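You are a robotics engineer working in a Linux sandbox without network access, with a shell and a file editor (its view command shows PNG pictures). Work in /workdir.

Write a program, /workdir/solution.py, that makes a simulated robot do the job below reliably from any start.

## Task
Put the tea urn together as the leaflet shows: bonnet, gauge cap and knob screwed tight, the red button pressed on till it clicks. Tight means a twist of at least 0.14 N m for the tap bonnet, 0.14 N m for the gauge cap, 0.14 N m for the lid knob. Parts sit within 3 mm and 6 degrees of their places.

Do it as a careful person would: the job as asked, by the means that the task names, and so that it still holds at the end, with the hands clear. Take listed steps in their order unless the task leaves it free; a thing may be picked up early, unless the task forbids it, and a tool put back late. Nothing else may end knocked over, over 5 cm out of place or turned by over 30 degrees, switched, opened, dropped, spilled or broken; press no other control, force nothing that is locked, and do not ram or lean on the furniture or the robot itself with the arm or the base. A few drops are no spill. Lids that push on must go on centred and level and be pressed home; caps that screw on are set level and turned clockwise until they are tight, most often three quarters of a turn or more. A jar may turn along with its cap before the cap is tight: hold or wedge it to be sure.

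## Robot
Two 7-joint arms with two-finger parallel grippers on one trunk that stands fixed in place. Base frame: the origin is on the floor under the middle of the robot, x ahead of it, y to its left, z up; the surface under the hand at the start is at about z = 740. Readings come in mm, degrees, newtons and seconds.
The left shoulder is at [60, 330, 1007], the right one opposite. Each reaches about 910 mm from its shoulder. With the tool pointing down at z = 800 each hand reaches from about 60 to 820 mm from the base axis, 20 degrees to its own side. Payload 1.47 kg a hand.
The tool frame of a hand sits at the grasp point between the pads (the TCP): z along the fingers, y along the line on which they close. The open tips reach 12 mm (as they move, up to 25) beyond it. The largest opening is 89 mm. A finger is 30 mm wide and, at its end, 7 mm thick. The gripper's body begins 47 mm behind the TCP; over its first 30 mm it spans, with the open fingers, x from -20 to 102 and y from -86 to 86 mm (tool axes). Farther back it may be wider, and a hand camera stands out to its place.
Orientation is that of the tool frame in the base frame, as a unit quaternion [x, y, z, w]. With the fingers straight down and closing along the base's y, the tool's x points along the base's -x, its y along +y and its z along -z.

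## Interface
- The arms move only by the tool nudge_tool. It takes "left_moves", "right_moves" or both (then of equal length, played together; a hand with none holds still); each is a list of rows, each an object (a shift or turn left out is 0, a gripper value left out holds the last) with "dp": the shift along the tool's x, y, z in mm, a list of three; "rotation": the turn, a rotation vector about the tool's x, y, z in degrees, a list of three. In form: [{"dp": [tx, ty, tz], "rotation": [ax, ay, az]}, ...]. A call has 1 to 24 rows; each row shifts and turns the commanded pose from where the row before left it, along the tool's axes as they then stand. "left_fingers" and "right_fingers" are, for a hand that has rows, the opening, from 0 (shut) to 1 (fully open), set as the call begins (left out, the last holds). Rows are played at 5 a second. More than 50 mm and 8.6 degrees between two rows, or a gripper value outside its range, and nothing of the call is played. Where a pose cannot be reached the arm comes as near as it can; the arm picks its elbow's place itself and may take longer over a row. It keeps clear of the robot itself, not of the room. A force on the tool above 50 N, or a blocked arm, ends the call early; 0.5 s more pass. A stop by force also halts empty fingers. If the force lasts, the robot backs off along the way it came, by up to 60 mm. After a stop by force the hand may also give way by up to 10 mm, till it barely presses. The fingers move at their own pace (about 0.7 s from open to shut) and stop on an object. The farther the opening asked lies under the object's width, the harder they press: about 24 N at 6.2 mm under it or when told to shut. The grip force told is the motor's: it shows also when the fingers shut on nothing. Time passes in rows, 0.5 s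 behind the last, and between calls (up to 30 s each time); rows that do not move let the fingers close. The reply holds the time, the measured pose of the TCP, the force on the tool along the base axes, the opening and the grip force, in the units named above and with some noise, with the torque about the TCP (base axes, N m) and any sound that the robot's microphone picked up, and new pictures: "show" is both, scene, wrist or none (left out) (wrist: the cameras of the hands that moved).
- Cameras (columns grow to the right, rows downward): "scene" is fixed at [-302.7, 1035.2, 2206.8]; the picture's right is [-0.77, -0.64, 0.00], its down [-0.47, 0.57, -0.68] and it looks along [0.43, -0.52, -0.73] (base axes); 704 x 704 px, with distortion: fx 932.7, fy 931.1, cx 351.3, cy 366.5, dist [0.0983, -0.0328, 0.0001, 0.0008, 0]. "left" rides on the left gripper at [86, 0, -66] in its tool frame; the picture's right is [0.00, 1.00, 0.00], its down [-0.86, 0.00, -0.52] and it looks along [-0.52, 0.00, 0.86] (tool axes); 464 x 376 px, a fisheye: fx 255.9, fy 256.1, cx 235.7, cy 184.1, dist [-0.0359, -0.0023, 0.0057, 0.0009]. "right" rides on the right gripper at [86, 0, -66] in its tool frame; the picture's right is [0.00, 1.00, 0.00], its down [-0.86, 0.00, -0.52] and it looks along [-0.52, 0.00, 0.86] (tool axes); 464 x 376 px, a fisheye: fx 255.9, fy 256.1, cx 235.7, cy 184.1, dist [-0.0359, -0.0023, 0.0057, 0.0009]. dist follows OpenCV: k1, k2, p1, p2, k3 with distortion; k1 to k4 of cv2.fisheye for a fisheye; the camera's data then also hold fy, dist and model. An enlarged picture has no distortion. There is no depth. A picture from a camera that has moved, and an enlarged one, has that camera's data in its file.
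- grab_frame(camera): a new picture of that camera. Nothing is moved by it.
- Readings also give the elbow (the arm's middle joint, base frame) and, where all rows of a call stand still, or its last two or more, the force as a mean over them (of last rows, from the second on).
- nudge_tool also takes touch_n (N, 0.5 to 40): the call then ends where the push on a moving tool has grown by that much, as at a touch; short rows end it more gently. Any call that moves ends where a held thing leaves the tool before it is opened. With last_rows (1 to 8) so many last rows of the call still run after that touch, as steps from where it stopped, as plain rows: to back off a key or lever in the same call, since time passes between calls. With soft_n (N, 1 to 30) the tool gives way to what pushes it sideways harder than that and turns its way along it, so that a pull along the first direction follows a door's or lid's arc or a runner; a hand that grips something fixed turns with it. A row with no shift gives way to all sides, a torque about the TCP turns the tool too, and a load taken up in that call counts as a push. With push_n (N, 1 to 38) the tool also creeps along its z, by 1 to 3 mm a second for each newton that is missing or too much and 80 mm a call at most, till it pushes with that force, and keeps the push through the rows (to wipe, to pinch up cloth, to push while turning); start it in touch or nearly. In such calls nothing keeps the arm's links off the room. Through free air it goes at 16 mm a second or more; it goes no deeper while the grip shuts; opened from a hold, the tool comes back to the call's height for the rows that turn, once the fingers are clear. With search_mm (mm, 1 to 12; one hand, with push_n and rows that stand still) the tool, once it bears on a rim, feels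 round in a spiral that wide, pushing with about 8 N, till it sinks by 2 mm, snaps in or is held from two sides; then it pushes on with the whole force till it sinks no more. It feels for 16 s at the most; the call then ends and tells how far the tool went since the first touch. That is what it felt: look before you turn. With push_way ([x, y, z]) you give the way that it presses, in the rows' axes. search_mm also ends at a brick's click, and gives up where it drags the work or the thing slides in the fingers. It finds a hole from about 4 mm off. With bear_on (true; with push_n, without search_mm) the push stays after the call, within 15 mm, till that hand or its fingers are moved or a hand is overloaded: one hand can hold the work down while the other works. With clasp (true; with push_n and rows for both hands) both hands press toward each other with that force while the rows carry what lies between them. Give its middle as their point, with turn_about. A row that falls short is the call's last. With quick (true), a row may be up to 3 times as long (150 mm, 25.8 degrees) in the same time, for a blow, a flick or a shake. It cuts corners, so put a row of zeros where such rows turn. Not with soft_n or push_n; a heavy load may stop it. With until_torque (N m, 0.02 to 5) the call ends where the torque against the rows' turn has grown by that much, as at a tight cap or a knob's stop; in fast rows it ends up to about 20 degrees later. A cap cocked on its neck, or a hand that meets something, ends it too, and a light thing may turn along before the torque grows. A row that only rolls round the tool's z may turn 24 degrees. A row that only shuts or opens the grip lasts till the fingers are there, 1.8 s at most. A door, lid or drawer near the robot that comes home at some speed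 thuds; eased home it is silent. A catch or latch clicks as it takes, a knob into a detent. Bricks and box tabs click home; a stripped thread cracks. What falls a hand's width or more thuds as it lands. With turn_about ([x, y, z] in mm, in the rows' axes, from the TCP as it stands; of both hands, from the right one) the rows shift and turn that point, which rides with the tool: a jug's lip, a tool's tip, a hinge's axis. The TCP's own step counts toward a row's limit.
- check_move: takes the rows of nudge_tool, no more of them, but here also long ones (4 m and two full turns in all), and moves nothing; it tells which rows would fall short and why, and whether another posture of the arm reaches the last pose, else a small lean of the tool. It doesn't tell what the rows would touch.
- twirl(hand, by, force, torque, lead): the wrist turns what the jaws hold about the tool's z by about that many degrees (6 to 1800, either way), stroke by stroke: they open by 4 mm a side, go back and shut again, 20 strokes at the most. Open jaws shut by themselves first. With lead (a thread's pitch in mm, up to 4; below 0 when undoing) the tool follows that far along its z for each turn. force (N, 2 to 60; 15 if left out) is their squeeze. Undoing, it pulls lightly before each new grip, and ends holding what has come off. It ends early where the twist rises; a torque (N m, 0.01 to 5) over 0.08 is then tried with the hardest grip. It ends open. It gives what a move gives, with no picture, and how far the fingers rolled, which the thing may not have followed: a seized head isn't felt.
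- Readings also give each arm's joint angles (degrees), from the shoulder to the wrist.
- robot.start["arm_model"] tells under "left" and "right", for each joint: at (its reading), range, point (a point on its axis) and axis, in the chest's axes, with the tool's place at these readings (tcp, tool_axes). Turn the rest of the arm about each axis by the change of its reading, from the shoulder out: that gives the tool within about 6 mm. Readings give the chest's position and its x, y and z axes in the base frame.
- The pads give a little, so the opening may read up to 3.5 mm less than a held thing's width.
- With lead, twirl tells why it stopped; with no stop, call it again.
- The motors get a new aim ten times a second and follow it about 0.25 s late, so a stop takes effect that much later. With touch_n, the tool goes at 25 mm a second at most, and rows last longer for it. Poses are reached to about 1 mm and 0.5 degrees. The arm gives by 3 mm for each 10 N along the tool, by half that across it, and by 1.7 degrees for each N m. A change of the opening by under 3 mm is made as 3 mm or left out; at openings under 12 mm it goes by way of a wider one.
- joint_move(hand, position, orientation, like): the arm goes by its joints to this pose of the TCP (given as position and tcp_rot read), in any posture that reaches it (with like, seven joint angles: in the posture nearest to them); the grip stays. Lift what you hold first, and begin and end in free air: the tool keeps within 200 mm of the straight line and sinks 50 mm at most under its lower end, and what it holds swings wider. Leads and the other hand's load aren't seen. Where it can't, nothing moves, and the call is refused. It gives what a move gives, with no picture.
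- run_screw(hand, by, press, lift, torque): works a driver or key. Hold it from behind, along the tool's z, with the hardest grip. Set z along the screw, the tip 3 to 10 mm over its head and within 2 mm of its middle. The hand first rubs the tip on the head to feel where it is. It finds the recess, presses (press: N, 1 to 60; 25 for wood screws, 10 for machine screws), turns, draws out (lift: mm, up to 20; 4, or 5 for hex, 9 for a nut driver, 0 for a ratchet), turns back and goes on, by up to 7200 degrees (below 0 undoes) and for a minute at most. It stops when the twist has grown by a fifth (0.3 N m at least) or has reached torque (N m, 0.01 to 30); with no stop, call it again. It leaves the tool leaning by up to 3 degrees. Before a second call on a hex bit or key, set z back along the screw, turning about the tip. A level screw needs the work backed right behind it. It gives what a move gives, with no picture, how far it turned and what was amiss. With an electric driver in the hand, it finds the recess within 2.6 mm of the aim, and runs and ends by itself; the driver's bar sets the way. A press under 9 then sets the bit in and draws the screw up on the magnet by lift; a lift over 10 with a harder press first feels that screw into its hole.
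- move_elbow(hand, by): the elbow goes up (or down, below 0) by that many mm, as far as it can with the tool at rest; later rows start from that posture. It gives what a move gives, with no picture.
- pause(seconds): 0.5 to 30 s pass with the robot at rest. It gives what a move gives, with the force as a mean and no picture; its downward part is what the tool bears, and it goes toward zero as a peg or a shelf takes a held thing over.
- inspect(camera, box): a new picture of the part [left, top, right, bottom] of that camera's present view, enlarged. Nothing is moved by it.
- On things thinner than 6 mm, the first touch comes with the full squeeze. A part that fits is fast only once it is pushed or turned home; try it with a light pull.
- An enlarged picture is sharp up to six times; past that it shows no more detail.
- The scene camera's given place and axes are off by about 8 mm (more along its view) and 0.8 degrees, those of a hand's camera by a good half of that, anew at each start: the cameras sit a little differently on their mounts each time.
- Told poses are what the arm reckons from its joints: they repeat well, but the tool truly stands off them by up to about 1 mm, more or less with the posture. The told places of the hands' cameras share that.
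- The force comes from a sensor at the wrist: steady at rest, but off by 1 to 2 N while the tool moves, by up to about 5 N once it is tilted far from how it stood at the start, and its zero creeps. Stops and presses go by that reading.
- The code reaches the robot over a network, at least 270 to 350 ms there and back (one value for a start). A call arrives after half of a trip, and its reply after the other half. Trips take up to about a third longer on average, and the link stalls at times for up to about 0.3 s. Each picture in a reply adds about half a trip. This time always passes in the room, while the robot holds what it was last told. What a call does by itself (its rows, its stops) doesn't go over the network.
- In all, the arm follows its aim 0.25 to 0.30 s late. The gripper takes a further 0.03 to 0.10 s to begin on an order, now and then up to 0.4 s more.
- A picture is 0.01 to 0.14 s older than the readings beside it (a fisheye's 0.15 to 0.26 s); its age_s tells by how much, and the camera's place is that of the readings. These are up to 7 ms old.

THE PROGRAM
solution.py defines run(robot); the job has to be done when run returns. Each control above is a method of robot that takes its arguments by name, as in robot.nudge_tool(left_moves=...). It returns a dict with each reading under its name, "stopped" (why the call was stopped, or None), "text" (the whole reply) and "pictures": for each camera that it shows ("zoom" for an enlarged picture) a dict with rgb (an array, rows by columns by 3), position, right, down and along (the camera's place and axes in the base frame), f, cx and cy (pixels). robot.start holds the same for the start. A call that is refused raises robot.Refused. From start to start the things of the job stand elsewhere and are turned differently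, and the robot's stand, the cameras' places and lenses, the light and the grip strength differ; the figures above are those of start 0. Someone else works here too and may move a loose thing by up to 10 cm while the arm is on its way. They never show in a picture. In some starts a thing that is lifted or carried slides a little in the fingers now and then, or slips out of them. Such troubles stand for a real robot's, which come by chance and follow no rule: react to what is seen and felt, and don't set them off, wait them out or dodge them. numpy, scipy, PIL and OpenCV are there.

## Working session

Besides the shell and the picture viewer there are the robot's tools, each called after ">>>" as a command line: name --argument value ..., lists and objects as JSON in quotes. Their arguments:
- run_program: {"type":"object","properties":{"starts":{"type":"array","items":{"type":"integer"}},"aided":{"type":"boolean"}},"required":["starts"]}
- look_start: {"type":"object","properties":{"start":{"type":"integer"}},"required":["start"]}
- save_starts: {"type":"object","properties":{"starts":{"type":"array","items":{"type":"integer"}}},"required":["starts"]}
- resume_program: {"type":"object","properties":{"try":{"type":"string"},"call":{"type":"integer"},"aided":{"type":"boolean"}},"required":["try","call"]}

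Start 0 reads:
clock: 0.0
left_position: [412.1, 212.0, 1054.4]
left_tcp_rot: [-0.002, 1.0, -0.001, 0.0]
left_contact_force: [0.0, 0.0, 0.0]
left_moment: [0.0, 0.0, 0.0]
left_finger_gap: 88.8
left_finger_force: 0.0
left_joint angles: [83.7, -36.7, -48.7, 121.9, -26.7, 84.8, -135.9]
left_elbow: [83.0, 481.0, 1263.1]
right_position: [372.3, -123.9, 1083.3]
right_tcp_rot: [0.001, 1.0, -0.002, 0.0]
right_contact_force: [0.0, 0.0, 0.0]
right_moment: [0.0, 0.0, 0.0]
right_finger_gap: 88.8
right_finger_force: 0.0
right_joint angles: [57.9, -21.6, -19.7, 117.9, -7.3, 82.8, -139.5]
right_elbow: [41.9, -392.0, 1298.1]
chest position: [-0.0, 0.2, 1007.1]
chest axes: [[1.0, 0.0004, 0.0], [-0.0004, 1.0, 0.0], [0.0, 0.0, 1.0]]
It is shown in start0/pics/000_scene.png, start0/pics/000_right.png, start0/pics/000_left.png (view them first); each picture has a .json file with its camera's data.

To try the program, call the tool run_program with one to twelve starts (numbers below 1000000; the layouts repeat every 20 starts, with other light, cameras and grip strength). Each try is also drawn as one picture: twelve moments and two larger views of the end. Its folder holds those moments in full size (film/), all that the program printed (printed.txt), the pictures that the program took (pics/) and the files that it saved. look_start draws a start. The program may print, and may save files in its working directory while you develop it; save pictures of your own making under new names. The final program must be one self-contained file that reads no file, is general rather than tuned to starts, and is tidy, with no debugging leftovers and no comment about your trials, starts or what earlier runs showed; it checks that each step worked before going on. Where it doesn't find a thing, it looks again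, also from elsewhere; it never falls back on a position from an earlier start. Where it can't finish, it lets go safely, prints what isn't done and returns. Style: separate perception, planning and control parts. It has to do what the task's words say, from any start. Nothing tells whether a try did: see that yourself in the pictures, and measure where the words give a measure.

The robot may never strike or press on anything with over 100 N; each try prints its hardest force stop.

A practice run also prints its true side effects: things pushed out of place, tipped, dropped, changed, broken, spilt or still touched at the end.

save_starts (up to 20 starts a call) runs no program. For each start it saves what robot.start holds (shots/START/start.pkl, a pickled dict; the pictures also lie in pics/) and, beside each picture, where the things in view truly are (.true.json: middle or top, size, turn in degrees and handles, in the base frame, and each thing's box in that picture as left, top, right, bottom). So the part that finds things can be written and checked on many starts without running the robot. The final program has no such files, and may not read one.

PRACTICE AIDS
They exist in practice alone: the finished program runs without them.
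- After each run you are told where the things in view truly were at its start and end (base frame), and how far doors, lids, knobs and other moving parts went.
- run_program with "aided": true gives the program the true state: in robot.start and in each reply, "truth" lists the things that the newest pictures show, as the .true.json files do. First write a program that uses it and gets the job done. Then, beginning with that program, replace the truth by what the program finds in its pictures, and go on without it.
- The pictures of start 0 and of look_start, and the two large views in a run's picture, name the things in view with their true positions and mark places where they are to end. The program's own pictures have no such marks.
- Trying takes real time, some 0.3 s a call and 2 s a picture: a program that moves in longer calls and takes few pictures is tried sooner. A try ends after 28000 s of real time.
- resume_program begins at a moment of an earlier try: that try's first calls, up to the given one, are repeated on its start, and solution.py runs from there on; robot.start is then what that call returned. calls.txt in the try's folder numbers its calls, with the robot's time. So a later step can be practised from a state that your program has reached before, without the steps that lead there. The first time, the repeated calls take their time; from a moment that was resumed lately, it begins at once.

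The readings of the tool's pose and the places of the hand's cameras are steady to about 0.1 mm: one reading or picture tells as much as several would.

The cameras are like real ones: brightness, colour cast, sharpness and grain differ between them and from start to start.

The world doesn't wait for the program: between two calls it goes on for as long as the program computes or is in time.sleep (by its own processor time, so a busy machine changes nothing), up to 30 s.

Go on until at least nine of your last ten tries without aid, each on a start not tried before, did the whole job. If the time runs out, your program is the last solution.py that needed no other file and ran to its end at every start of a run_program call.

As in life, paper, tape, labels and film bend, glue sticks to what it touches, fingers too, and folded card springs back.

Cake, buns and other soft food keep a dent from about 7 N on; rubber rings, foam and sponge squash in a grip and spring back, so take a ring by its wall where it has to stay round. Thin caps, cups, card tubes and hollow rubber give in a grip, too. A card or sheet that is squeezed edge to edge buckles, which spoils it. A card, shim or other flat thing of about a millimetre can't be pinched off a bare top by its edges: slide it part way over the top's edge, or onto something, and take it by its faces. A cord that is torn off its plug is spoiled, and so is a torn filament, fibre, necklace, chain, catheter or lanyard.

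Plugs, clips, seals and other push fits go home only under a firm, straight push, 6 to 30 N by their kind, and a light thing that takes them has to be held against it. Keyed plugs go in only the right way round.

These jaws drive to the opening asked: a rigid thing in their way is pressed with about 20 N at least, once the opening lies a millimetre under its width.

```bash
cd /workdir; ls -laR . | head -50; cat start0/pics/*.json; nproc; free -g; python3 -c "import cv2, scipy, numpy; print(cv2.__version__, scipy.__version__, numpy.__version__)"
```

```text
.:
total 16
drwxr-xr-x  4 agent agent 4096 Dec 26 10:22 .
drwxr-xr-x 22 root  root  4096 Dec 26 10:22 ..
drwxr-xr-x  2 agent agent 4096 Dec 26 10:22 pics
drwxr-xr-x  3 agent agent 4096 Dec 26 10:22 start0

./pics:
total 8
drwxr-xr-x 2 agent agent 4096 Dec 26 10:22 .
drwxr-xr-x 4 agent agent 4096 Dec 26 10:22 ..

./start0:
total 12
drwxr-xr-x 3 agent agent 4096 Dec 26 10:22 .
drwxr-xr-x 4 agent agent 4096 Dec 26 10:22 ..
drwxr-xr-x 2 agent agent 4096 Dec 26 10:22 pics

./start0/pics:
total 1252
drwxr-xr-x 2 agent agent   4096 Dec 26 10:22 .
drwxr-xr-x 3 agent agent   4096 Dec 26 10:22 ..
-rw-r--r-- 1 agent agent    270 Jan  1  1970 000_left.json
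-rw-r--r-- 1 agent agent 293583 Jan  1  1970 000_left.png
-rw-r--r-- 1 agent agent    270 Jan  1  1970 000_right.json
-rw-r--r-- 1 agent agent 234281 Jan  1  1970 000_right.png
-rw-r--r-- 1 agent agent    276 Jan  1  1970 000_scene.json
-rw-r--r-- 1 agent agent 727994 Jan  1  1970 000_scene.png
{"position": [326.1, 211.1, 1120.5], "right": [-0.003, 1.0, -0.0011], "down": [0.8553, 0.0032, 0.5182], "along": [0.5182, 0.0006, -0.8553], "f": 255.9, "cx": 235.7, "cy": 184.1, "fy": 256.1, "dist": [-0.0359, -0.0023, 0.0057, 0.0009], "model": "fisheye", "age_s": 0.205}{"position": [286.4, -123.2, 1149.5], "right": [0.0015, 1.0, -0.0024], "down": [0.8554, -0.0, 0.5179], "along": [0.5179, -0.0028, -0.8554], "f": 255.9, "cx": 235.7, "cy": 184.1, "fy": 256.1, "dist": [-0.0359, -0.0023, 0.0057, 0.0009], "model": "fisheye", "age_s": 0.229}{"position": [-302.7, 1035.2, 2206.8], "right": [-0.771, -0.6369, 0.0], "down": [-0.4673, 0.5657, -0.6794], "along": [0.4327, -0.5238, -0.7337], "f": 932.7, "cx": 351.3, "cy": 366.5, "fy": 931.1, "dist": [0.0983, -0.0328, 0.0001, 0.0008, 0], "model": "radial", "age_s": 0.114}2
               total        used        free      shared  buff/cache   available
Mem:               3           0           3           0           0           3
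Swap:              0           0           0
4.12.0 1.16.1 2.3.5
```

View /workdir/start0/pics/000_scene.png

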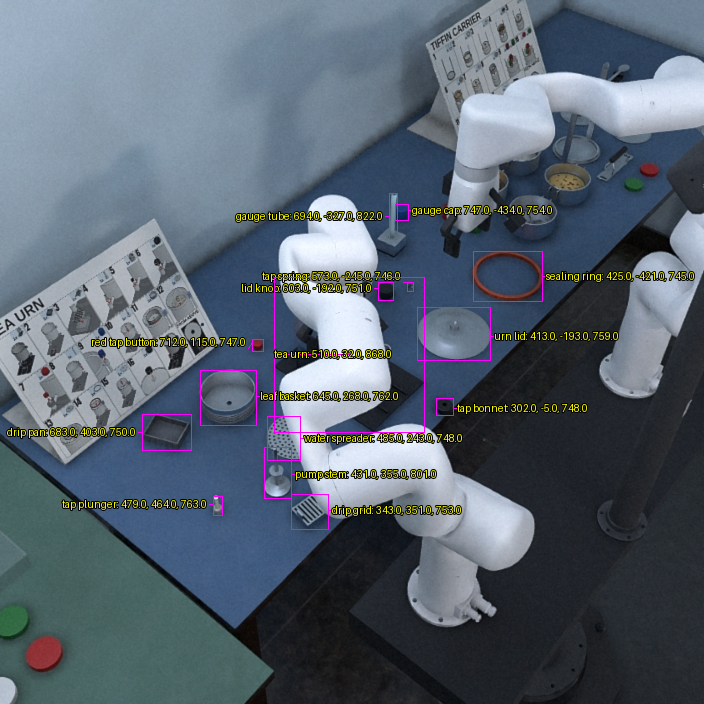

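View /workdir/start0/pics/000_right.png

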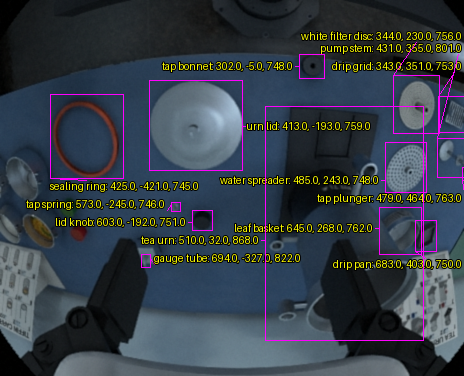

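View /workdir/start0/pics/000_left.png

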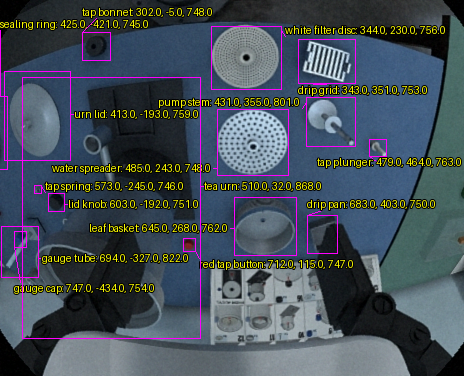

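>>> save_starts --starts '[0,1,2,3,4,5,6,7,8,9,10,11,12,13,14,15,16,17,18,19]'

```text
shots/0: start.pkl, pics/000_scene.true.json, pics/000_right.true.json, pics/000_left.true.json
shots/1: start.pkl, pics/000_scene.true.json, pics/000_right.true.json, pics/000_left.true.json
shots/2: start.pkl, pics/000_scene.true.json, pics/000_right.true.json, pics/000_left.true.json
shots/3: start.pkl, pics/000_scene.true.json, pics/000_right.true.json, pics/000_left.true.json
shots/4: start.pkl, pics/000_scene.true.json, pics/000_right.true.json, pics/000_left.true.json
shots/5: start.pkl, pics/000_scene.true.json, pics/000_right.true.json, pics/000_left.true.json
shots/6: start.pkl, pics/000_scene.true.json, pics/000_right.true.json, pics/000_left.true.json
shots/7: start.pkl, pics/000_scene.true.json, pics/000_right.true.json, pics/000_left.true.json
shots/8: start.pkl, pics/000_scene.true.json, pics/000_right.true.json, pics/000_left.true.json
shots/9: start.pkl, pics/000_scene.true.json, pics/000_right.true.json, pics/000_left.true.json
shots/10: start.pkl, pics/000_scene.true.json, pics/000_right.true.json, pics/000_left.true.json
shots/11: start.pkl, pics/000_scene.true.json, pics/000_right.true.json, pics/000_left.true.json
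shots/12: start.pkl, pics/000_scene.true.json, pics/000_right.true.json, pics/000_left.true.json
shots/13: start.pkl, pics/000_scene.true.json, pics/000_right.true.json, pics/000_left.true.json
shots/14: start.pkl, pics/000_scene.true.json, pics/000_right.true.json, pics/000_left.true.json
shots/15: start.pkl, pics/000_scene.true.json, pics/000_right.true.json, pics/000_left.true.json
shots/16: start.pkl, pics/000_scene.true.json, pics/000_right.true.json, pics/000_left.true.json
shots/17: start.pkl, pics/000_scene.true.json, pics/000_right.true.json, pics/000_left.true.json
shots/18: start.pkl, pics/000_scene.true.json, pics/000_right.true.json, pics/000_left.true.json
shots/19: start.pkl, pics/000_scene.true.json, pics/000_right.true.json, pics/000_left.true.json
```

>>> look_start --start 1

```text
clock: 0.0
left_position: [486.0, 82.1, 1118.5]
left_tcp_rot: [-0.001, 1.0, 0.0, 0.0]
left_contact_force: [0.0, 0.0, 0.0]
left_moment: [0.0, 0.0, 0.0]
left_finger_gap: 88.8
left_finger_force: 0.2
left_joint angles: [14.0, 4.3, 17.2, 87.2, -1.3, 88.8, -148.8]
left_elbow: [126.1, 298.0, 1295.0]
right_position: [467.1, -322.7, 1034.1]
right_tcp_rot: [0.0, 1.0, 0.0, 0.0]
right_contact_force: [0.0, 0.0, 0.0]
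right_moment: [0.0, 0.0, 0.0]
right_finger_gap: 88.8
right_finger_force: 0.2
right_joint angles: [67.0, -27.1, -54.5, 119.5, -22.3, 78.0, -159.5]
right_elbow: [58.1, -445.0, 1281.9]
chest position: [0.0, -0.0, 1006.9]
chest axes: [[1.0, 0.0004, 0.0], [-0.0004, 1.0, 0.0], [0.0, 0.0, 1.0]]
pictures: runs/002_start1/pics/000_scene.png, runs/002_start1/pics/000_right.png, runs/002_start1/pics/000_left.png
```

```bash
cd /workdir; ls -R shots/0 runs; python3 -c "
import json
d=json.load(open('shots/0/pics/000_scene.true.json'))
for t in (d if isinstance(d,list) else d.items()): print(t)
"; python3 -c "
import pickle
d=pickle.load(open('shots/0/start.pkl','rb'))
for k,v in d.items():
    if k=='pictures':
        for c,p in v.items(): print(c,{a:(b if a!='rgb' else b.shape) for a,b in p.items()})
    else: print(k,v)
"
```

```text
runs:
002_start1

runs/002_start1:
pics

runs/002_start1/pics:
000_left.json
000_left.png
000_right.json
000_right.png
000_scene.json
000_scene.png

shots/0:
pics
start.pkl

shots/0/pics:
000_left.json
000_left.png
000_left.true.json
000_right.json
000_right.png
000_right.true.json
000_scene.json
000_scene.png
000_scene.true.json
('time_s', 0.0)
('things', [{'name': 'drip pan', 'centre': [683.0, 403.0, 750.0], 'size': [56.0, 75.0, 20.0], 'yaw': 112.0, 'tilt': 0, 'foot_top_z': [740.0, 760.0], 'box': [142, 414, 191, 450]}, {'name': 'drip grid', 'centre': [343.0, 351.0, 753.0], 'size': [48.0, 67.0, 27.0], 'yaw': -9.0, 'tilt': 0, 'foot_top_z': [740.0, 767.0], 'box': [291, 494, 328, 529]}, {'name': 'tap plunger', 'centre': [479.0, 464.0, 763.0], 'size': [16.0, 16.0, 46.0], 'yaw': -73.0, 'tilt': 0, 'foot_top_z': [740.0, 786.0], 'box': [213, 496, 222, 515]}, {'name': 'tap spring', 'centre': [573.0, -245.0, 746.0], 'size': [15.0, 15.0, 13.0], 'yaw': 177.0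, 'tilt': 0, 'foot_top_z': [740.0, 753.0], 'box': [407, 282, 413, 291]}, {'name': 'gauge tube', 'centre': [694.0, -327.0, 822.0], 'size': [12.0, 12.0, 155.0], 'yaw': -84.0, 'tilt': 0, 'foot_top_z': [745.0, 900.0], 'box': [389, 193, 397, 239]}, {'name': 'pump stem', 'centre': [431.0, 355.0, 801.0], 'size': [50.0, 50.0, 122.0], 'yaw': -149.0, 'tilt': 0, 'foot_top_z': [740.0, 862.0], 'box': [264, 447, 291, 498]}, {'name': 'leaf basket', 'centre': [645.0, 268.0, 762.0], 'size': [111.0, 111.0, 45.0], 'yaw': 28.0, 'tilt': 0, 'foot_top_z': [740.0, 785.0], 'box': [200, 370, 256, 425]}, {'name': 'white filter disc', 'centre': [344.0, 230.0, 756.0], 'size': [98.0, 96.0, 32.0], 'yaw': 2.0, 'tilt': 0, 'foot_top_z': [740.0, 772.0]}, {'name': 'water spreader', 'centre': [485.0, 243.0, 748.0], 'size': [114.0, 111.0, 16.0], 'yaw': -90.0, 'tilt': 0, 'foot_top_z': [740.0, 756.0], 'box': [267, 416, 300, 460]}, {'name': 'sealing ring', 'centre': [425.0, -421.0, 745.0], 'size': [159.0, 159.0, 10.0], 'yaw': -96.0, 'tilt': 0, 'foot_top_z': [740.0, 750.0], 'box': [473, 251, 542, 301]}, {'name': 'urn lid', 'centre': [413.0, -193.0, 759.0], 'size': [159.0, 159.0, 39.0], 'yaw': -15.0, 'tilt': 0, 'foot_top_z': [740.0, 779.0], 'box': [417, 307, 490, 360]}, {'name': 'tap bonnet', 'centre': [302.0, -5.0, 748.0], 'size': [34.0, 34.0, 16.0], 'yaw': 59.0, 'tilt': 0, 'foot_top_z': [740.0, 756.0], 'box': [436, 398, 453, 415]}, {'name': 'red tap button', 'centre': [712.0, 115.0, 747.0], 'size': [22.0, 22.0, 14.0], 'yaw': 52.0, 'tilt': 0, 'foot_top_z': [740.0, 754.0], 'box': [252, 339, 263, 351]}, {'name': 'gauge cap', 'centre': [747.0, -434.0, 754.0], 'size': [30.0, 30.0, 28.0], 'yaw': -143.0, 'tilt': 0, 'foot_top_z': [740.0, 768.0], 'box': [395, 204, 408, 220]}, {'name': 'lid knob', 'centre': [603.0, -192.0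, 751.0], 'size': [36.0, 36.0, 22.0], 'yaw': -129.0, 'tilt': 0, 'foot_top_z': [740.0, 762.0], 'box': [378, 282, 393, 300]}, {'name': 'tea urn', 'centre': [510.0, 32.0, 868.0], 'size': [206.0, 270.0, 256.0], 'yaw': -90.0, 'tilt': 0, 'foot_top_z': [740.0, 996.0], 'box': [274, 277, 424, 432]}])
stopped None
text clock: 0.0
left_position: [412.1, 212.0, 1054.4]
left_tcp_rot: [-0.002, 1.0, -0.001, 0.0]
left_contact_force: [0.0, 0.0, 0.0]
left_moment: [0.0, 0.0, 0.0]
left_finger_gap: 88.8
left_finger_force: 0.0
left_joint angles: [83.7, -36.7, -48.7, 121.9, -26.7, 84.8, -135.9]
left_elbow: [83.0, 481.0, 1263.1]
right_position: [372.3, -123.9, 1083.3]
right_tcp_rot: [0.001, 1.0, -0.002, 0.0]
right_contact_force: [0.0, 0.0, 0.0]
right_moment: [0.0, 0.0, 0.0]
right_finger_gap: 88.8
right_finger_force: 0.0
right_joint angles: [57.9, -21.6, -19.7, 117.9, -7.3, 82.8, -139.5]
right_elbow: [41.9, -392.0, 1298.1]
chest position: [-0.0, 0.2, 1007.1]
chest axes: [[1.0, 0.0004, 0.0], [-0.0004, 1.0, 0.0], [0.0, 0.0, 1.0]]
clock 0.0
left_position [412.1, 212.0, 1054.4]
left_tcp_rot [-0.002, 1.0, -0.001, 0.0]
left_contact_force [0.0, 0.0, 0.0]
left_moment [0.0, 0.0, 0.0]
left_finger_gap 88.8
left_finger_force 0.0
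left_joint angles [83.7, -36.7, -48.7, 121.9, -26.7, 84.8, -135.9]
left_elbow [83.0, 481.0, 1263.1]
right_position [372.3, -123.9, 1083.3]
right_tcp_rot [0.001, 1.0, -0.002, 0.0]
right_contact_force [0.0, 0.0, 0.0]
right_moment [0.0, 0.0, 0.0]
right_finger_gap 88.8
right_finger_force 0.0
right_joint angles [57.9, -21.6, -19.7, 117.9, -7.3, 82.8, -139.5]
right_elbow [41.9, -392.0, 1298.1]
chest position [-0.0, 0.2, 1007.1]
chest axes [[1.0, 0.0004, 0.0], [-0.0004, 1.0, 0.0], [0.0, 0.0, 1.0]]
scene {'position': array([-302.7, 1035.2, 2206.8]), 'right': array([-0.771 , -0.6369,  0.    ]), 'down': array([-0.4673,  0.5657, -0.6794]), 'along': array([ 0.4327, -0.5238, -0.7337]), 'f': 932.7, 'cx': 351.3, 'cy': 366.5, 'fy': 931.1, 'dist': array([ 0.0983, -0.0328,  0.0001,  0.0008,  0.    ]), 'model': 'radial', 'age_s': 0.114, 'rgb': (704, 704, 3)}
right {'position': array([ 286.4, -123.2, 1149.5]), 'right': array([ 0.0015,  1.    , -0.0024]), 'down': array([ 0.8554, -0.    ,  0.5179]), 'along': array([ 0.5179, -0.0028, -0.8554]), 'f': 255.9, 'cx': 235.7, 'cy': 184.1, 'fy': 256.1, 'dist': array([-0.0359, -0.0023,  0.0057,  0.0009]), 'model': 'fisheye', 'age_s': 0.229, 'rgb': (376, 464, 3)}
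left {'position': array([ 326.1,  211.1, 1120.5]), 'right': array([-0.003 ,  1.    , -0.0011]), 'down': array([0.8553, 0.0032, 0.5182]), 'along': array([ 5.182e-01,  6.000e-04, -8.553e-01]), 'f': 255.9, 'cx': 235.7, 'cy': 184.1, 'fy': 256.1, 'dist': array([-0.0359, -0.0023,  0.0057,  0.0009]), 'model': 'fisheye', 'age_s': 0.205, 'rgb': (376, 464, 3)}
arm_model {'left': {'at': [83.7, -36.7, -48.68, 121.94, -26.7, 84.82, -135.94], 'range': [[-175.0, 175.0], [-116.0, 118.0], [-175.0, 175.0], [-3.0, 181.0], [-175.0, 175.0], [-95.0, 178.0], [-175.0, 175.0]], 'point': [[60.0, 330.0, 0.0], [60.0, 330.0, 0.0], [40.8, 504.0, 234.9], [83.0, 480.7, 255.6], [357.4, 265.0, 293.9], [357.4, 265.0, 293.9], [412.2, 212.1, 197.0]], 'axis': [[0.0, 0.0, -1.0], [0.994, 0.1097, 0.0], [0.0655, -0.594, -0.8018], [0.5902, 0.671, -0.4488], [-0.7174, 0.6909, 0.0894], [0.6936, 0.7204, -0.0013], [0.0003, 0.0016, 1.0]], 'slides': [False, False, False, False, False, False, False], 'tcp': [412.1, 211.9, 47.2], 'tool_axes': [[-1.0, -0.0026, 0.0003], [-0.0026, 1.0, -0.0016], [-0.0003, -0.0016, -1.0]]}, 'right': {'at': [57.87, -21.61, -19.65, 117.86, -7.29, 82.77, -139.47], 'range': [[-175.0, 175.0], [-116.0, 118.0], [-175.0, 175.0], [-3.0, 181.0], [-175.0, 175.0], [-95.0, 178.0], [-175.0, 175.0]], 'point': [[60.0, -330.0, 0.0], [60.0, -330.0, 0.0], [2.6, -421.4, 272.4], [42.0, -391.8, 290.6], [314.4, -172.6, 323.1], [314.4, -172.6, 323.1], [372.2, -123.6, 226.0]], 'axis': [[0.0, 0.0, 1.0], [-0.8468, 0.5319, 0.0], [-0.1959, -0.3118, 0.9297], [-0.6312, 0.7657, 0.1239], [0.7551, 0.6431, -0.1278], [-0.6486, 0.7611, -0.002], [-0.0002, -0.0028, -1.0]], 'slides': [False, False, False, False, False, False, False], 'tcp': [372.2, -124.0, 76.2], 'tool_axes': [[-1.0, 0.0017, 0.0002], [0.0017, 1.0, -0.0028], [-0.0002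, -0.0028, -1.0]]}}
```

View /workdir/runs/002_start1/pics/000_scene.png

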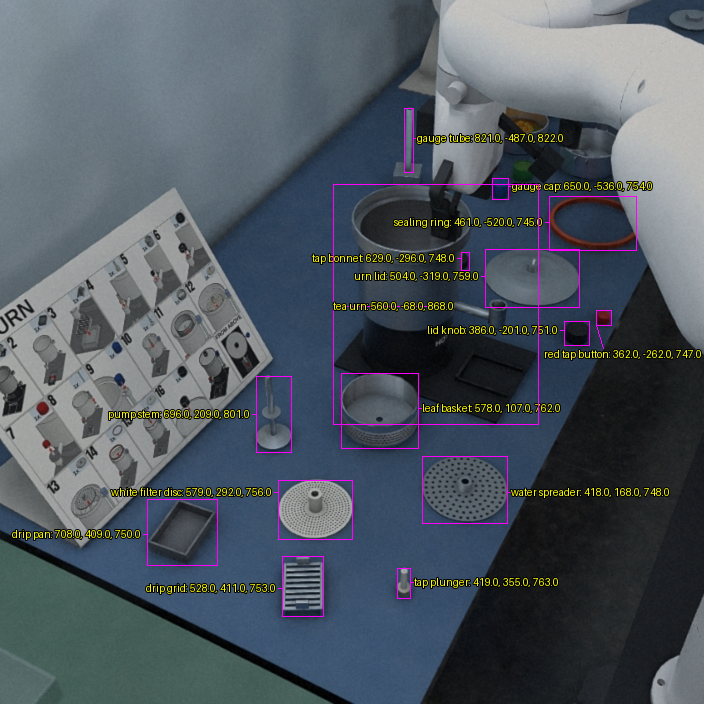

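```bash
cd /workdir; mkdir -p tools view; cat > tools/survey.py <<'E'
import json,pickle,numpy as np,cv2
allp={}
for s in range(20):
    d=pickle.load(open(f'shots/{s}/start.pkl','rb'))
    T={}
    for c in ('scene','left','right'):
        for t in json.load(open(f'shots/{s}/pics/000_{c}.true.json'))['things']: T[t['name']]=t
    print(s,'L',d['left_position'],'R',d['right_position'],'chest',d['chest position'],'cam',d['pictures']['scene']['position'],d['pictures']['scene']['f'], d['pictures']['left']['f'],len(T))
    for n,t in T.items(): allp.setdefault(n,[]).append((s,t))
for n,l in allp.items():
    print(n)
    for s,t in l: print('   ',s,t['centre'],t['size'],t['yaw'],t['tilt'],t['foot_top_z'], {k:v for k,v in t.items() if k not in ('centre','size','yaw','tilt','foot_top_z','box','name')} or '')
ims=[cv2.resize(cv2.imread(f'shots/{s}/pics/000_scene.png'),(400,400),interpolation=cv2.INTER_AREA) for s in range(20)]
cv2.imwrite('view/all.png',np.vstack([np.hstack(ims[i*5:i*5+5]) for i in range(4)]))
E
python3 tools/survey.py > view/survey.txt; head -21 view/survey.txt; grep -A20 "tea urn" view/survey.txt; grep -A20 "gauge tube" view/survey.txt; grep -A20 "drip pan" view/survey.txt
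```

```text
0 L [412.1, 212.0, 1054.4] R [372.3, -123.9, 1083.3] chest [-0.0, 0.2, 1007.1] cam [-302.7 1035.2 2206.8] 932.7 255.9 16
1 L [486.0, 82.1, 1118.5] R [467.1, -322.7, 1034.1] chest [0.0, -0.0, 1006.9] cam [ 143.7  987.3 1761.5] 959.6 255.9 16
2 L [351.8, 171.8, 1141.0] R [342.0, -190.9, 1117.4] chest [-0.0, 0.0, 1007.0] cam [ 155.5  971.7 1929. ] 835.7 255.9 16
3 L [461.8, 27.6, 1102.7] R [353.9, -297.8, 1115.0] chest [0.0, -0.0, 1007.1] cam [ 184.5 -112.1 2008.3] 582.7 255.9 16
4 L [389.2, 45.5, 1078.8] R [412.4, -339.3, 1046.3] chest [-0.0, -0.1, 1006.9] cam [-1053.3 -1417.   2041.6] 959.6 255.9 16
5 L [379.8, 263.7, 1087.9] R [367.2, -137.5, 1139.2] chest [-0.0, -0.0, 1006.9] cam [ -63.4 1283.  1363.9] 959.6 255.9 16
6 L [366.3, 138.5, 1107.6] R [444.9, -258.4, 1073.2] chest [-0.1, -0.2, 1006.9] cam [  96.6  645.3 2048.3] 863.2 255.9 16
7 L [320.0, 29.4, 1143.8] R [380.4, -264.1, 1105.7] chest [0.1, -0.1, 1007.0] cam [ 274.9  904.8 1200. ] 538.1 255.9 16
8 L [318.2, 228.3, 1143.1] R [368.8, -132.3, 1111.4] chest [0.1, 0.1, 1007.0] cam [-223.7  687.1 2101.4] 827.6 255.9 16
9 L [411.9, 211.0, 1090.7] R [432.6, -238.9, 1075.7] chest [0.1, 0.1, 1007.2] cam [ 203.4  262.2 1911.6] 524.1 255.9 16
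10 L [390.4, 247.7, 1046.6] R [378.9, -99.1, 1082.9] chest [0.1, 0.0, 1007.0] cam [ 233.1  645.  1785.4] 676.5 255.9 16
11 L [386.1, 65.6, 1076.2] R [473.0, -407.1, 1050.3] chest [-0.1, 0.0, 1007.1] cam [  30.9  238.  2244.8] 801.7 255.9 16
12 L [461.8, 19.1, 1081.7] R [409.1, -404.8, 1072.0] chest [-0.1, 0.0, 1007.0] cam [ 210.4  897.4 1288.2] 780.6 255.9 16
13 L [382.3, 83.8, 1127.4] R [352.7, -299.2, 1118.2] chest [0.0, 0.2, 1007.2] cam [ 167.7  657.3 1588.5] 707.7 255.9 16
14 L [442.9, 135.2, 1035.9] R [413.1, -209.1, 1046.2] chest [0.0, 0.1, 1006.9] cam [ 379.8  876.  1462.1] 659.5 255.9 16
15 L [411.1, 211.9, 1046.9] R [424.9, -182.9, 1039.3] chest [0.1, -0.2, 1007.1] cam [  39.2 -805.8 1980.9] 893.8 255.9 16
16 L [366.8, 137.7, 1125.4] R [409.6, -215.4, 1074.7] chest [0.1, -0.0, 1007.1] cam [ 277.   779.3 1576.6] 688.5 255.9 16
17 L [424.6, 183.2, 1061.9] R [444.6, -212.0, 1039.2] chest [-0.1, -0.1, 1007.0] cam [ 272.3  838.5 1500.7] 820.5 255.9 16
18 L [395.2, 240.9, 1060.4] R [422.5, -188.9, 1076.3] chest [0.2, -0.0, 1007.0] cam [ -39.5  971.2 1913.1] 959.6 255.9 16
19 L [350.3, 174.7, 1133.9] R [409.7, -214.6, 1078.1] chest [-0.2, -0.0, 1007.0] cam [ 332.8 1008.6 1167.9] 786.3 255.9 16
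drip pan
tea urn
    0 [510.0, 32.0, 868.0] [206.0, 270.0, 256.0] -90.0 0 [740.0, 996.0] 
    1 [560.0, -68.0, 868.0] [206.0, 270.0, 256.0] -90.0 0 [740.0, 996.0] 
    2 [510.0, 32.0, 868.0] [206.0, 270.0, 256.0] -90.0 0 [740.0, 996.0] 
    3 [510.0, -118.0, 868.0] [206.0, 270.0, 256.0] -90.0 0 [740.0, 996.0] 
    4 [410.0, -18.0, 868.0] [206.0, 270.0, 256.0] -90.0 0 [740.0, 996.0] 
    5 [410.0, 32.0, 868.0] [206.0, 270.0, 256.0] -90.0 0 [740.0, 996.0] 
    6 [460.0, -68.0, 868.0] [206.0, 270.0, 256.0] -90.0 0 [740.0, 996.0] 
    7 [410.0, -68.0, 868.0] [206.0, 270.0, 256.0] -90.0 0 [740.0, 996.0] 
    8 [410.0, 82.0, 868.0] [206.0, 270.0, 256.0] -90.0 0 [740.0, 996.0] 
    9 [410.0, -18.0, 868.0] [206.0, 270.0, 256.0] -90.0 0 [740.0, 996.0] 
    10 [410.0, 82.0, 868.0] [206.0, 270.0, 256.0] -90.0 0 [740.0, 996.0] 
    11 [460.0, -68.0, 868.0] [206.0, 270.0, 256.0] -90.0 0 [740.0, 996.0] 
    12 [410.0, -68.0, 868.0] [206.0, 270.0, 256.0] -90.0 0 [740.0, 996.0] 
    13 [510.0, -68.0, 868.0] [206.0, 270.0, 256.0] -90.0 0 [740.0, 996.0] 
    14 [510.0, -18.0, 868.0] [206.0, 270.0, 256.0] -90.0 0 [740.0, 996.0] 
    15 [510.0, 32.0, 868.0] [206.0, 270.0, 256.0] -90.0 0 [740.0, 996.0] 
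    16 [410.0, -18.0, 868.0] [206.0, 270.0, 256.0] -90.0 0 [740.0, 996.0] 
    17 [410.0, -18.0, 868.0] [206.0, 270.0, 256.0] -90.0 0 [740.0, 996.0] 
    18 [410.0, 82.0, 868.0] [206.0, 270.0, 256.0] -90.0 0 [740.0, 996.0] 
    19 [410.0, -18.0, 868.0] [206.0, 270.0, 256.0] -90.0 0 [740.0, 996.0] 
gauge tube
    0 [694.0, -327.0, 822.0] [12.0, 12.0, 155.0] -84.0 0 [745.0, 900.0] 
    1 [821.0, -487.0, 822.0] [12.0, 12.0, 155.0] -72.0 0 [745.0, 900.0] 
    2 [598.0, -318.0, 822.0] [12.0, 12.0, 155.0] -91.0 0 [745.0, 900.0] 
    3 [676.0, -486.0, 822.0] [12.0, 12.0, 155.0] -102.0 0 [745.0, 900.0] 
    4 [564.0, -474.0, 822.0] [12.0, 12.0, 155.0] -94.0 0 [745.0, 900.0] 
    5 [556.0, -339.0, 822.0] [12.0, 12.0, 155.0] -117.0 0 [745.0, 900.0] 
    6 [718.0, -414.0, 822.0] [12.0, 12.0, 155.0] -66.0 0 [745.0, 900.0] 
    7 [673.0, -446.0, 822.0] [12.0, 12.0, 155.0] -84.0 0 [745.0, 900.0] 
    8 [564.0, -198.0, 822.0] [12.0, 12.0, 155.0] -82.0 0 [745.0, 900.0] 
    9 [581.0, -417.0, 822.0] [12.0, 12.0, 155.0] -98.0 0 [745.0, 900.0] 
    10 [648.0, -274.0, 822.0] [12.0, 12.0, 155.0] -95.0 0 [745.0, 900.0] 
    11 [608.0, -481.0, 822.0] [12.0, 12.0, 155.0] -91.0 0 [745.0, 900.0] 
    12 [585.0, -374.0, 822.0] [12.0, 12.0, 155.0] -90.0 0 [745.0, 900.0] 
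    13 [718.0, -504.0, 822.0] [12.0, 12.0, 155.0] -58.0 0 [745.0, 900.0] 
    14 [601.0, -442.0, 822.0] [12.0, 12.0, 155.0] -92.0 0 [745.0, 900.0] 
    15 [610.0, -282.0, 822.0] [12.0, 12.0, 155.0] -91.0 0 [745.0, 900.0] 
    16 [586.0, -441.0, 822.0] [12.0, 12.0, 155.0] -92.0 0 [745.0, 900.0] 
    17 [625.0, -402.0, 822.0] [12.0, 12.0, 155.0] -61.0 0 [745.0, 900.0] 
    18 [564.0, -317.0, 822.0] [12.0, 12.0, 155.0] -59.0 0 [745.0, 900.0] 
    19 [543.0, -387.0, 822.0] [12.0, 12.0, 155.0] -119.0 0 [745.0, 900.0] 
drip pan
    0 [683.0, 403.0, 750.0] [56.0, 75.0, 20.0] 112.0 0 [740.0, 760.0] 
    1 [708.0, 409.0, 750.0] [56.0, 75.0, 20.0] -175.0 0 [740.0, 760.0] 
    2 [607.0, 538.0, 750.0] [56.0, 75.0, 20.0] 130.0 0 [740.0, 760.0] 
    3 [376.0, 411.0, 750.0] [56.0, 75.0, 20.0] 70.0 0 [740.0, 760.0] 
    4 [535.0, 420.0, 750.0] [56.0, 75.0, 20.0] -94.0 0 [740.0, 760.0] 
    5 [553.0, 449.0, 750.0] [56.0, 75.0, 20.0] -17.0 0 [740.0, 760.0] 
    6 [561.0, 425.0, 750.0] [56.0, 75.0, 20.0] 25.0 0 [740.0, 760.0] 
    7 [315.0, 408.0, 750.0] [56.0, 75.0, 20.0] 162.0 0 [740.0, 760.0] 
    8 [614.0, 453.0, 750.0] [56.0, 75.0, 20.0] 1.0 0 [740.0, 760.0] 
    9 [566.0, 450.0, 750.0] [56.0, 75.0, 20.0] -86.0 0 [740.0, 760.0] 
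    10 [533.0, 567.0, 750.0] [56.0, 75.0, 20.0] 132.0 0 [740.0, 760.0] 
    11 [650.0, 348.0, 750.0] [56.0, 75.0, 20.0] 56.0 0 [740.0, 760.0] 
    12 [499.0, 388.0, 750.0] [56.0, 75.0, 20.0] 40.0 0 [740.0, 760.0] 
    13 [660.0, 401.0, 750.0] [56.0, 75.0, 20.0] -40.0 0 [740.0, 760.0] 
    14 [569.0, 410.0, 750.0] [56.0, 75.0, 20.0] 174.0 0 [740.0, 760.0] 
    15 [408.0, 387.0, 750.0] [56.0, 75.0, 20.0] -22.0 0 [740.0, 760.0] 
    16 [509.0, 355.0, 750.0] [56.0, 75.0, 20.0] -58.0 0 [740.0, 760.0] 
    17 [559.0, 476.0, 750.0] [56.0, 75.0, 20.0] 131.0 0 [740.0, 760.0] 
    18 [584.0, 568.0, 750.0] [56.0, 75.0, 20.0] -9.0 0 [740.0, 760.0] 
    19 [555.0, 506.0, 750.0] [56.0, 75.0, 20.0] 83.0 0 [740.0, 760.0] 
```

View /workdir/view/all.png

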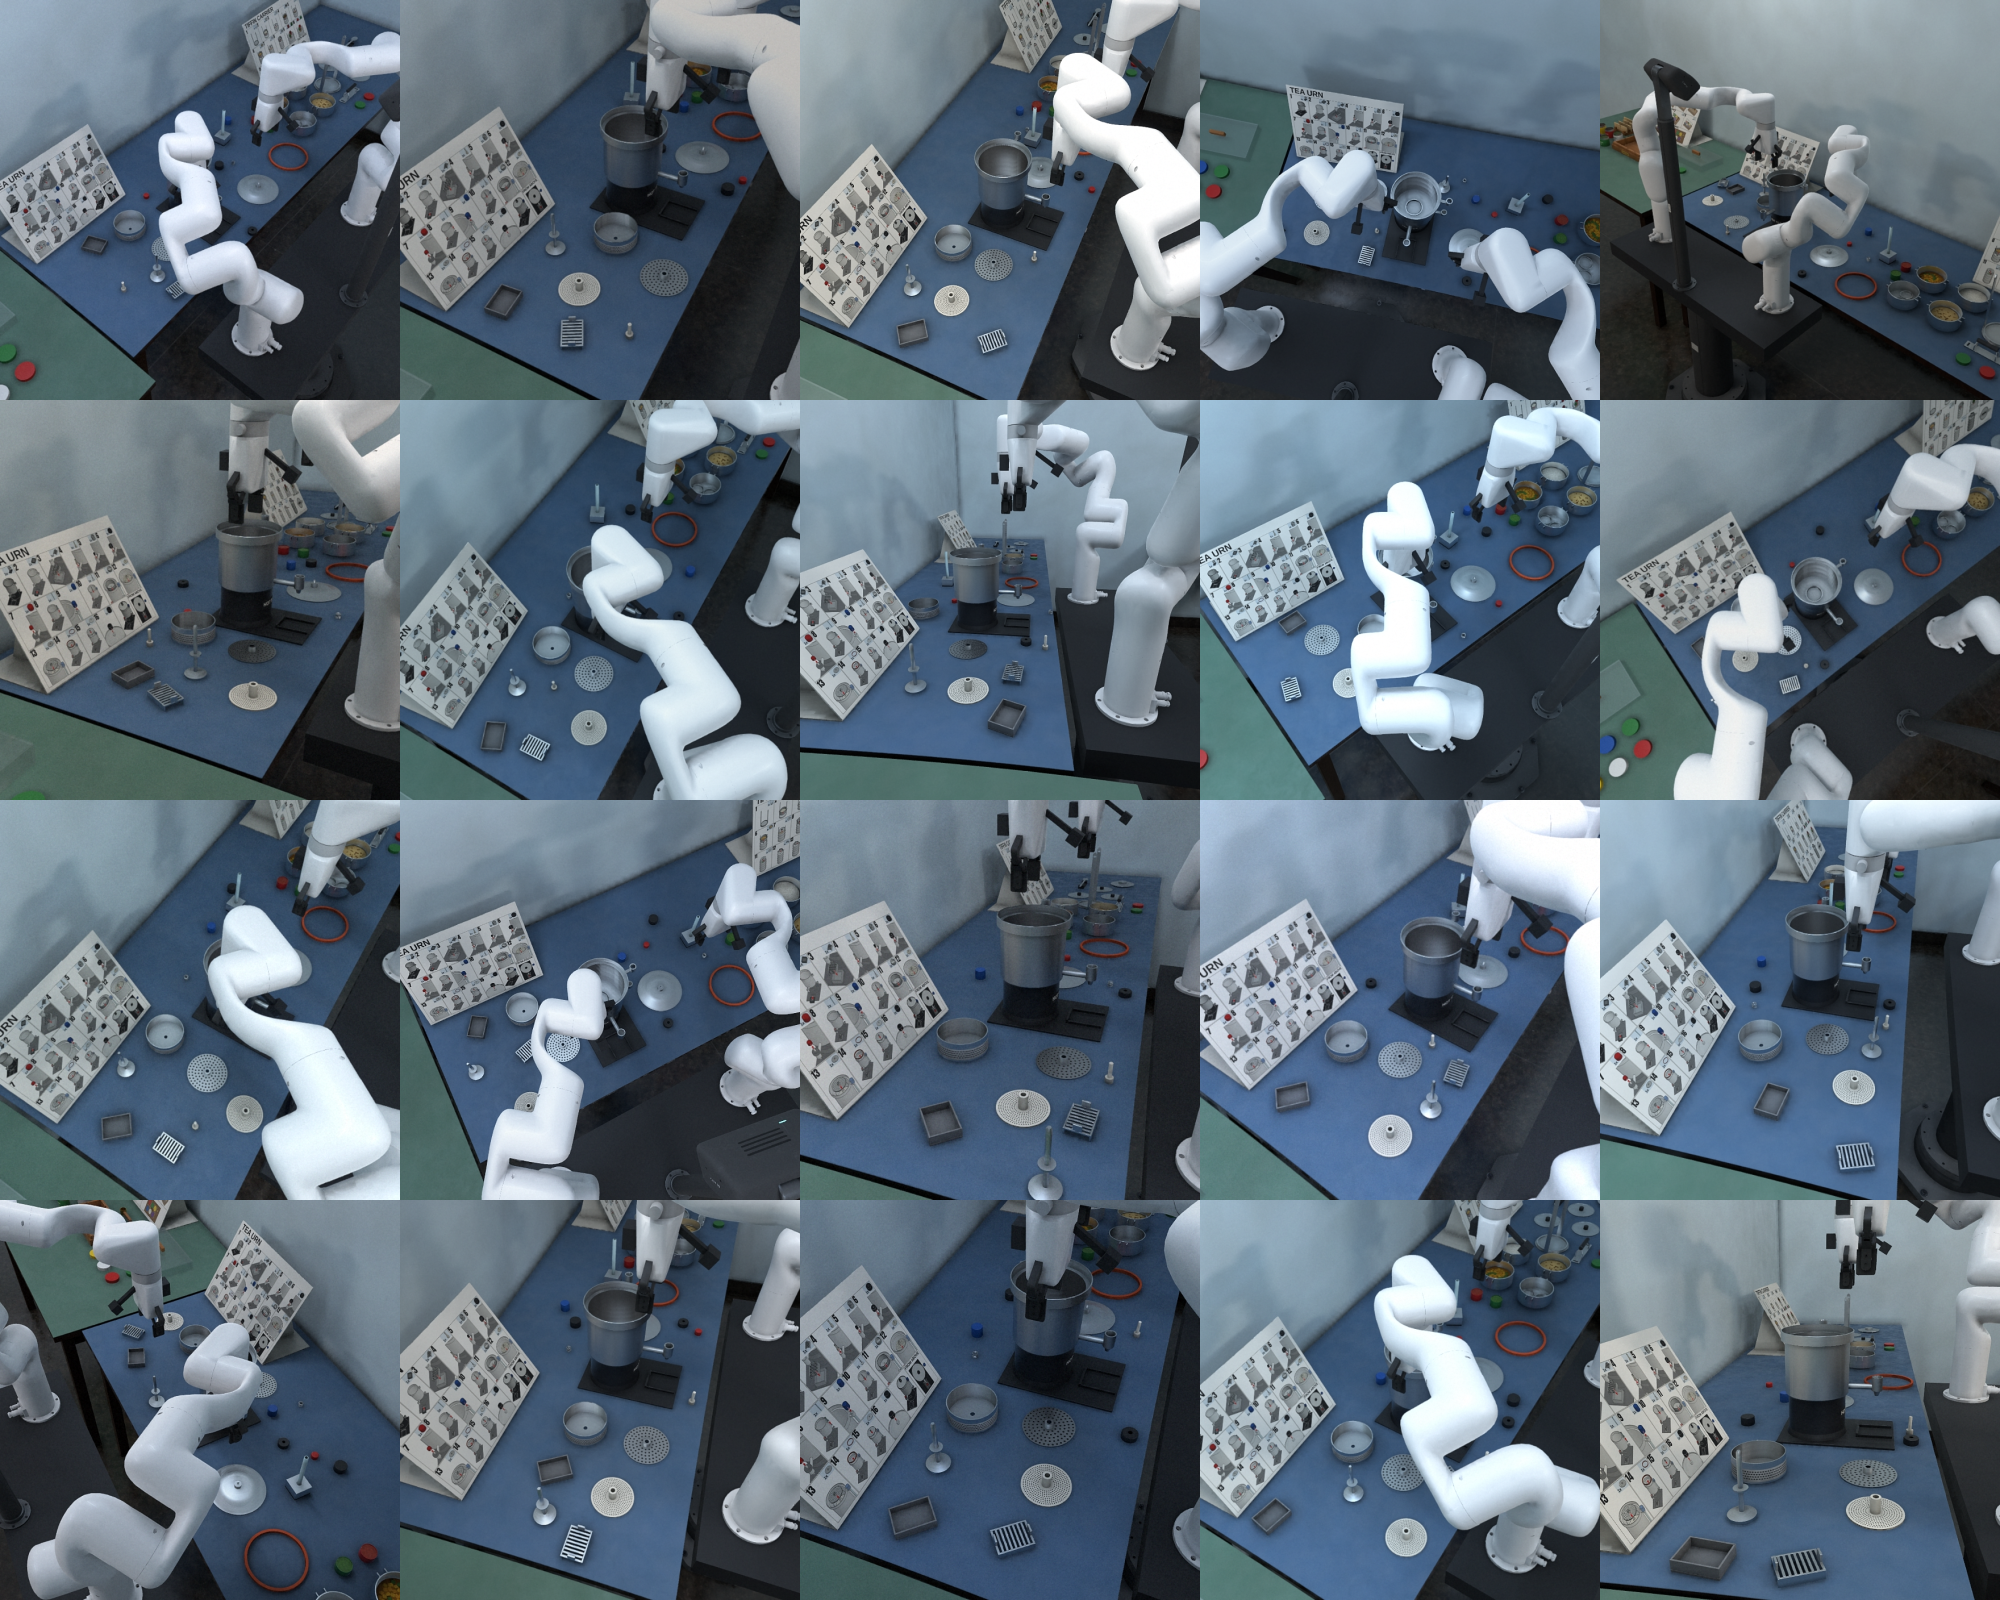

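```bash
cd /workdir; cat > solution.py <<'E'
def run(robot):
    for box in ([0,240,280,470],[0,250,140,390],[100,215,240,355],[0,340,140,480],[100,300,240,440]):
        r=robot.inspect(camera="scene",box=box)
        print({k:(v if k!='rgb' else v.shape) for k,v in r['pictures']['zoom'].items()})
    r=robot.inspect(camera="left",box=[200,240,400,350])
    print(r['text'])
    print({k:(v if k!='rgb' else v.shape) for k,v in r['pictures']['zoom'].items()})
E
python3 - <<'E'
import json
d={}
import re
txt=open('/workdir/view/survey.txt').read()
print(txt[txt.index('drip grid'):][:200])
import numpy as np
allp={}
for s in range(20):
    T={}
    for c in ('scene','left','right'):
        for t in json.load(open(f'/workdir/shots/{s}/pics/000_{c}.true.json'))['things']: T[t['name']]=t
    u=np.array(T['tea urn']['centre'])
    for n,t in T.items(): allp.setdefault(n,[]).append((np.array(t['centre']),np.array(t['centre'])-u,t['yaw'],t['size']))
for n,l in allp.items():
    a=np.array([x[0] for x in l]); b=np.array([x[1] for x in l])
    print(n,'abs',a.min(0),a.max(0),'rel',b.min(0)[:2],b.max(0)[:2],set(tuple(x[3]) for x in l))
import matplotlib
E
```

```text
drip grid
    0 [343.0, 351.0, 753.0] [48.0, 67.0, 27.0] -9.0 0 [740.0, 767.0] 
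    1 [528.0, 411.0, 753.0] [48.0, 67.0, 27.0] 29.0 0 [740.0, 767.0] 
    2 [403.0, 474.0, 753.0] [48.0, 67.0, 27.0] -46
drip pan abs [315. 348. 750.] [708. 568. 750.] rel [-134.  355.] [204. 529.] {(56.0, 75.0, 20.0)}
drip grid abs [256.  41. 753.] [535. 581. 753.] rel [-167.  159.] [125. 529.] {(48.0, 67.0, 27.0)}
tap plunger abs [ 219. -210.  763.] [638. 464. 763.] rel [-191. -192.] [192. 432.] {(16.0, 16.0, 46.0)}
tap spring abs [ 201. -494.  746.] [789. 103. 746.] rel [-209. -426.] [279. 121.] {(15.0, 15.0, 13.0)}
gauge tube abs [ 543. -504.  822.] [ 821. -198.  822.] rel [  88. -456.] [ 263. -280.] {(12.0, 12.0, 155.0)}
pump stem abs [ 299. -201.  801.] [703. 497. 801.] rel [-140.  -83.] [202. 523.] {(50.0, 50.0, 122.0)}
leaf basket abs [ 411. -103.  762.] [671. 360. 762.] rel [  1. -35.] [261. 328.] {(111.0, 111.0, 45.0)}
white filter disc abs [265. 230. 756.] [591. 511. 756.] rel [-166.  198.] [ 81. 479.] {(98.0, 96.0, 32.0)}
water spreader abs [318.  99. 748.] [719. 410. 748.] rel [-142.   67.] [209. 365.] {(114.0, 111.0, 16.0)}
sealing ring abs [ 281. -558.  745.] [ 461. -346.  745.] rel [-129. -480.] [  15. -406.] {(159.0, 159.0, 10.0)}
urn lid abs [ 340. -340.  759.] [ 580. -128.  759.] rel [ -97. -264.] [  70. -204.] {(159.0, 159.0, 39.0)}
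tap bonnet abs [ 225. -345.  748.] [749. 143. 748.] rel [-208. -270.] [312. 161.] {(34.0, 34.0, 16.0)}
red tap button abs [ 246. -460.  747.] [715. 115. 747.] rel [-198. -442.] [255.  83.] {(22.0, 22.0, 14.0)}
gauge cap abs [ 325. -536.  754.] [769.  45. 754.] rel [-135. -492.] [288. -37.] {(30.0, 30.0, 28.0)}
lid knob abs [ 246. -609.  751.] [754.  25. 751.] rel [-174. -491.] [293.  43.] {(36.0, 36.0, 22.0)}
tea urn abs [ 410. -118.  868.] [560.  82. 868.] rel [0. 0.] [0. 0.] {(206.0, 270.0, 256.0)}
tube holder abs [ 543. -387.  757.] [ 543. -387.  757.] rel [ 133. -369.] [ 133. -369.] {(50.0, 50.0, 35.0)}Traceback (most recent call last):
  File "<stdin>", line 17, in <module>
ModuleNotFoundError: No module named 'matplotlib'
```

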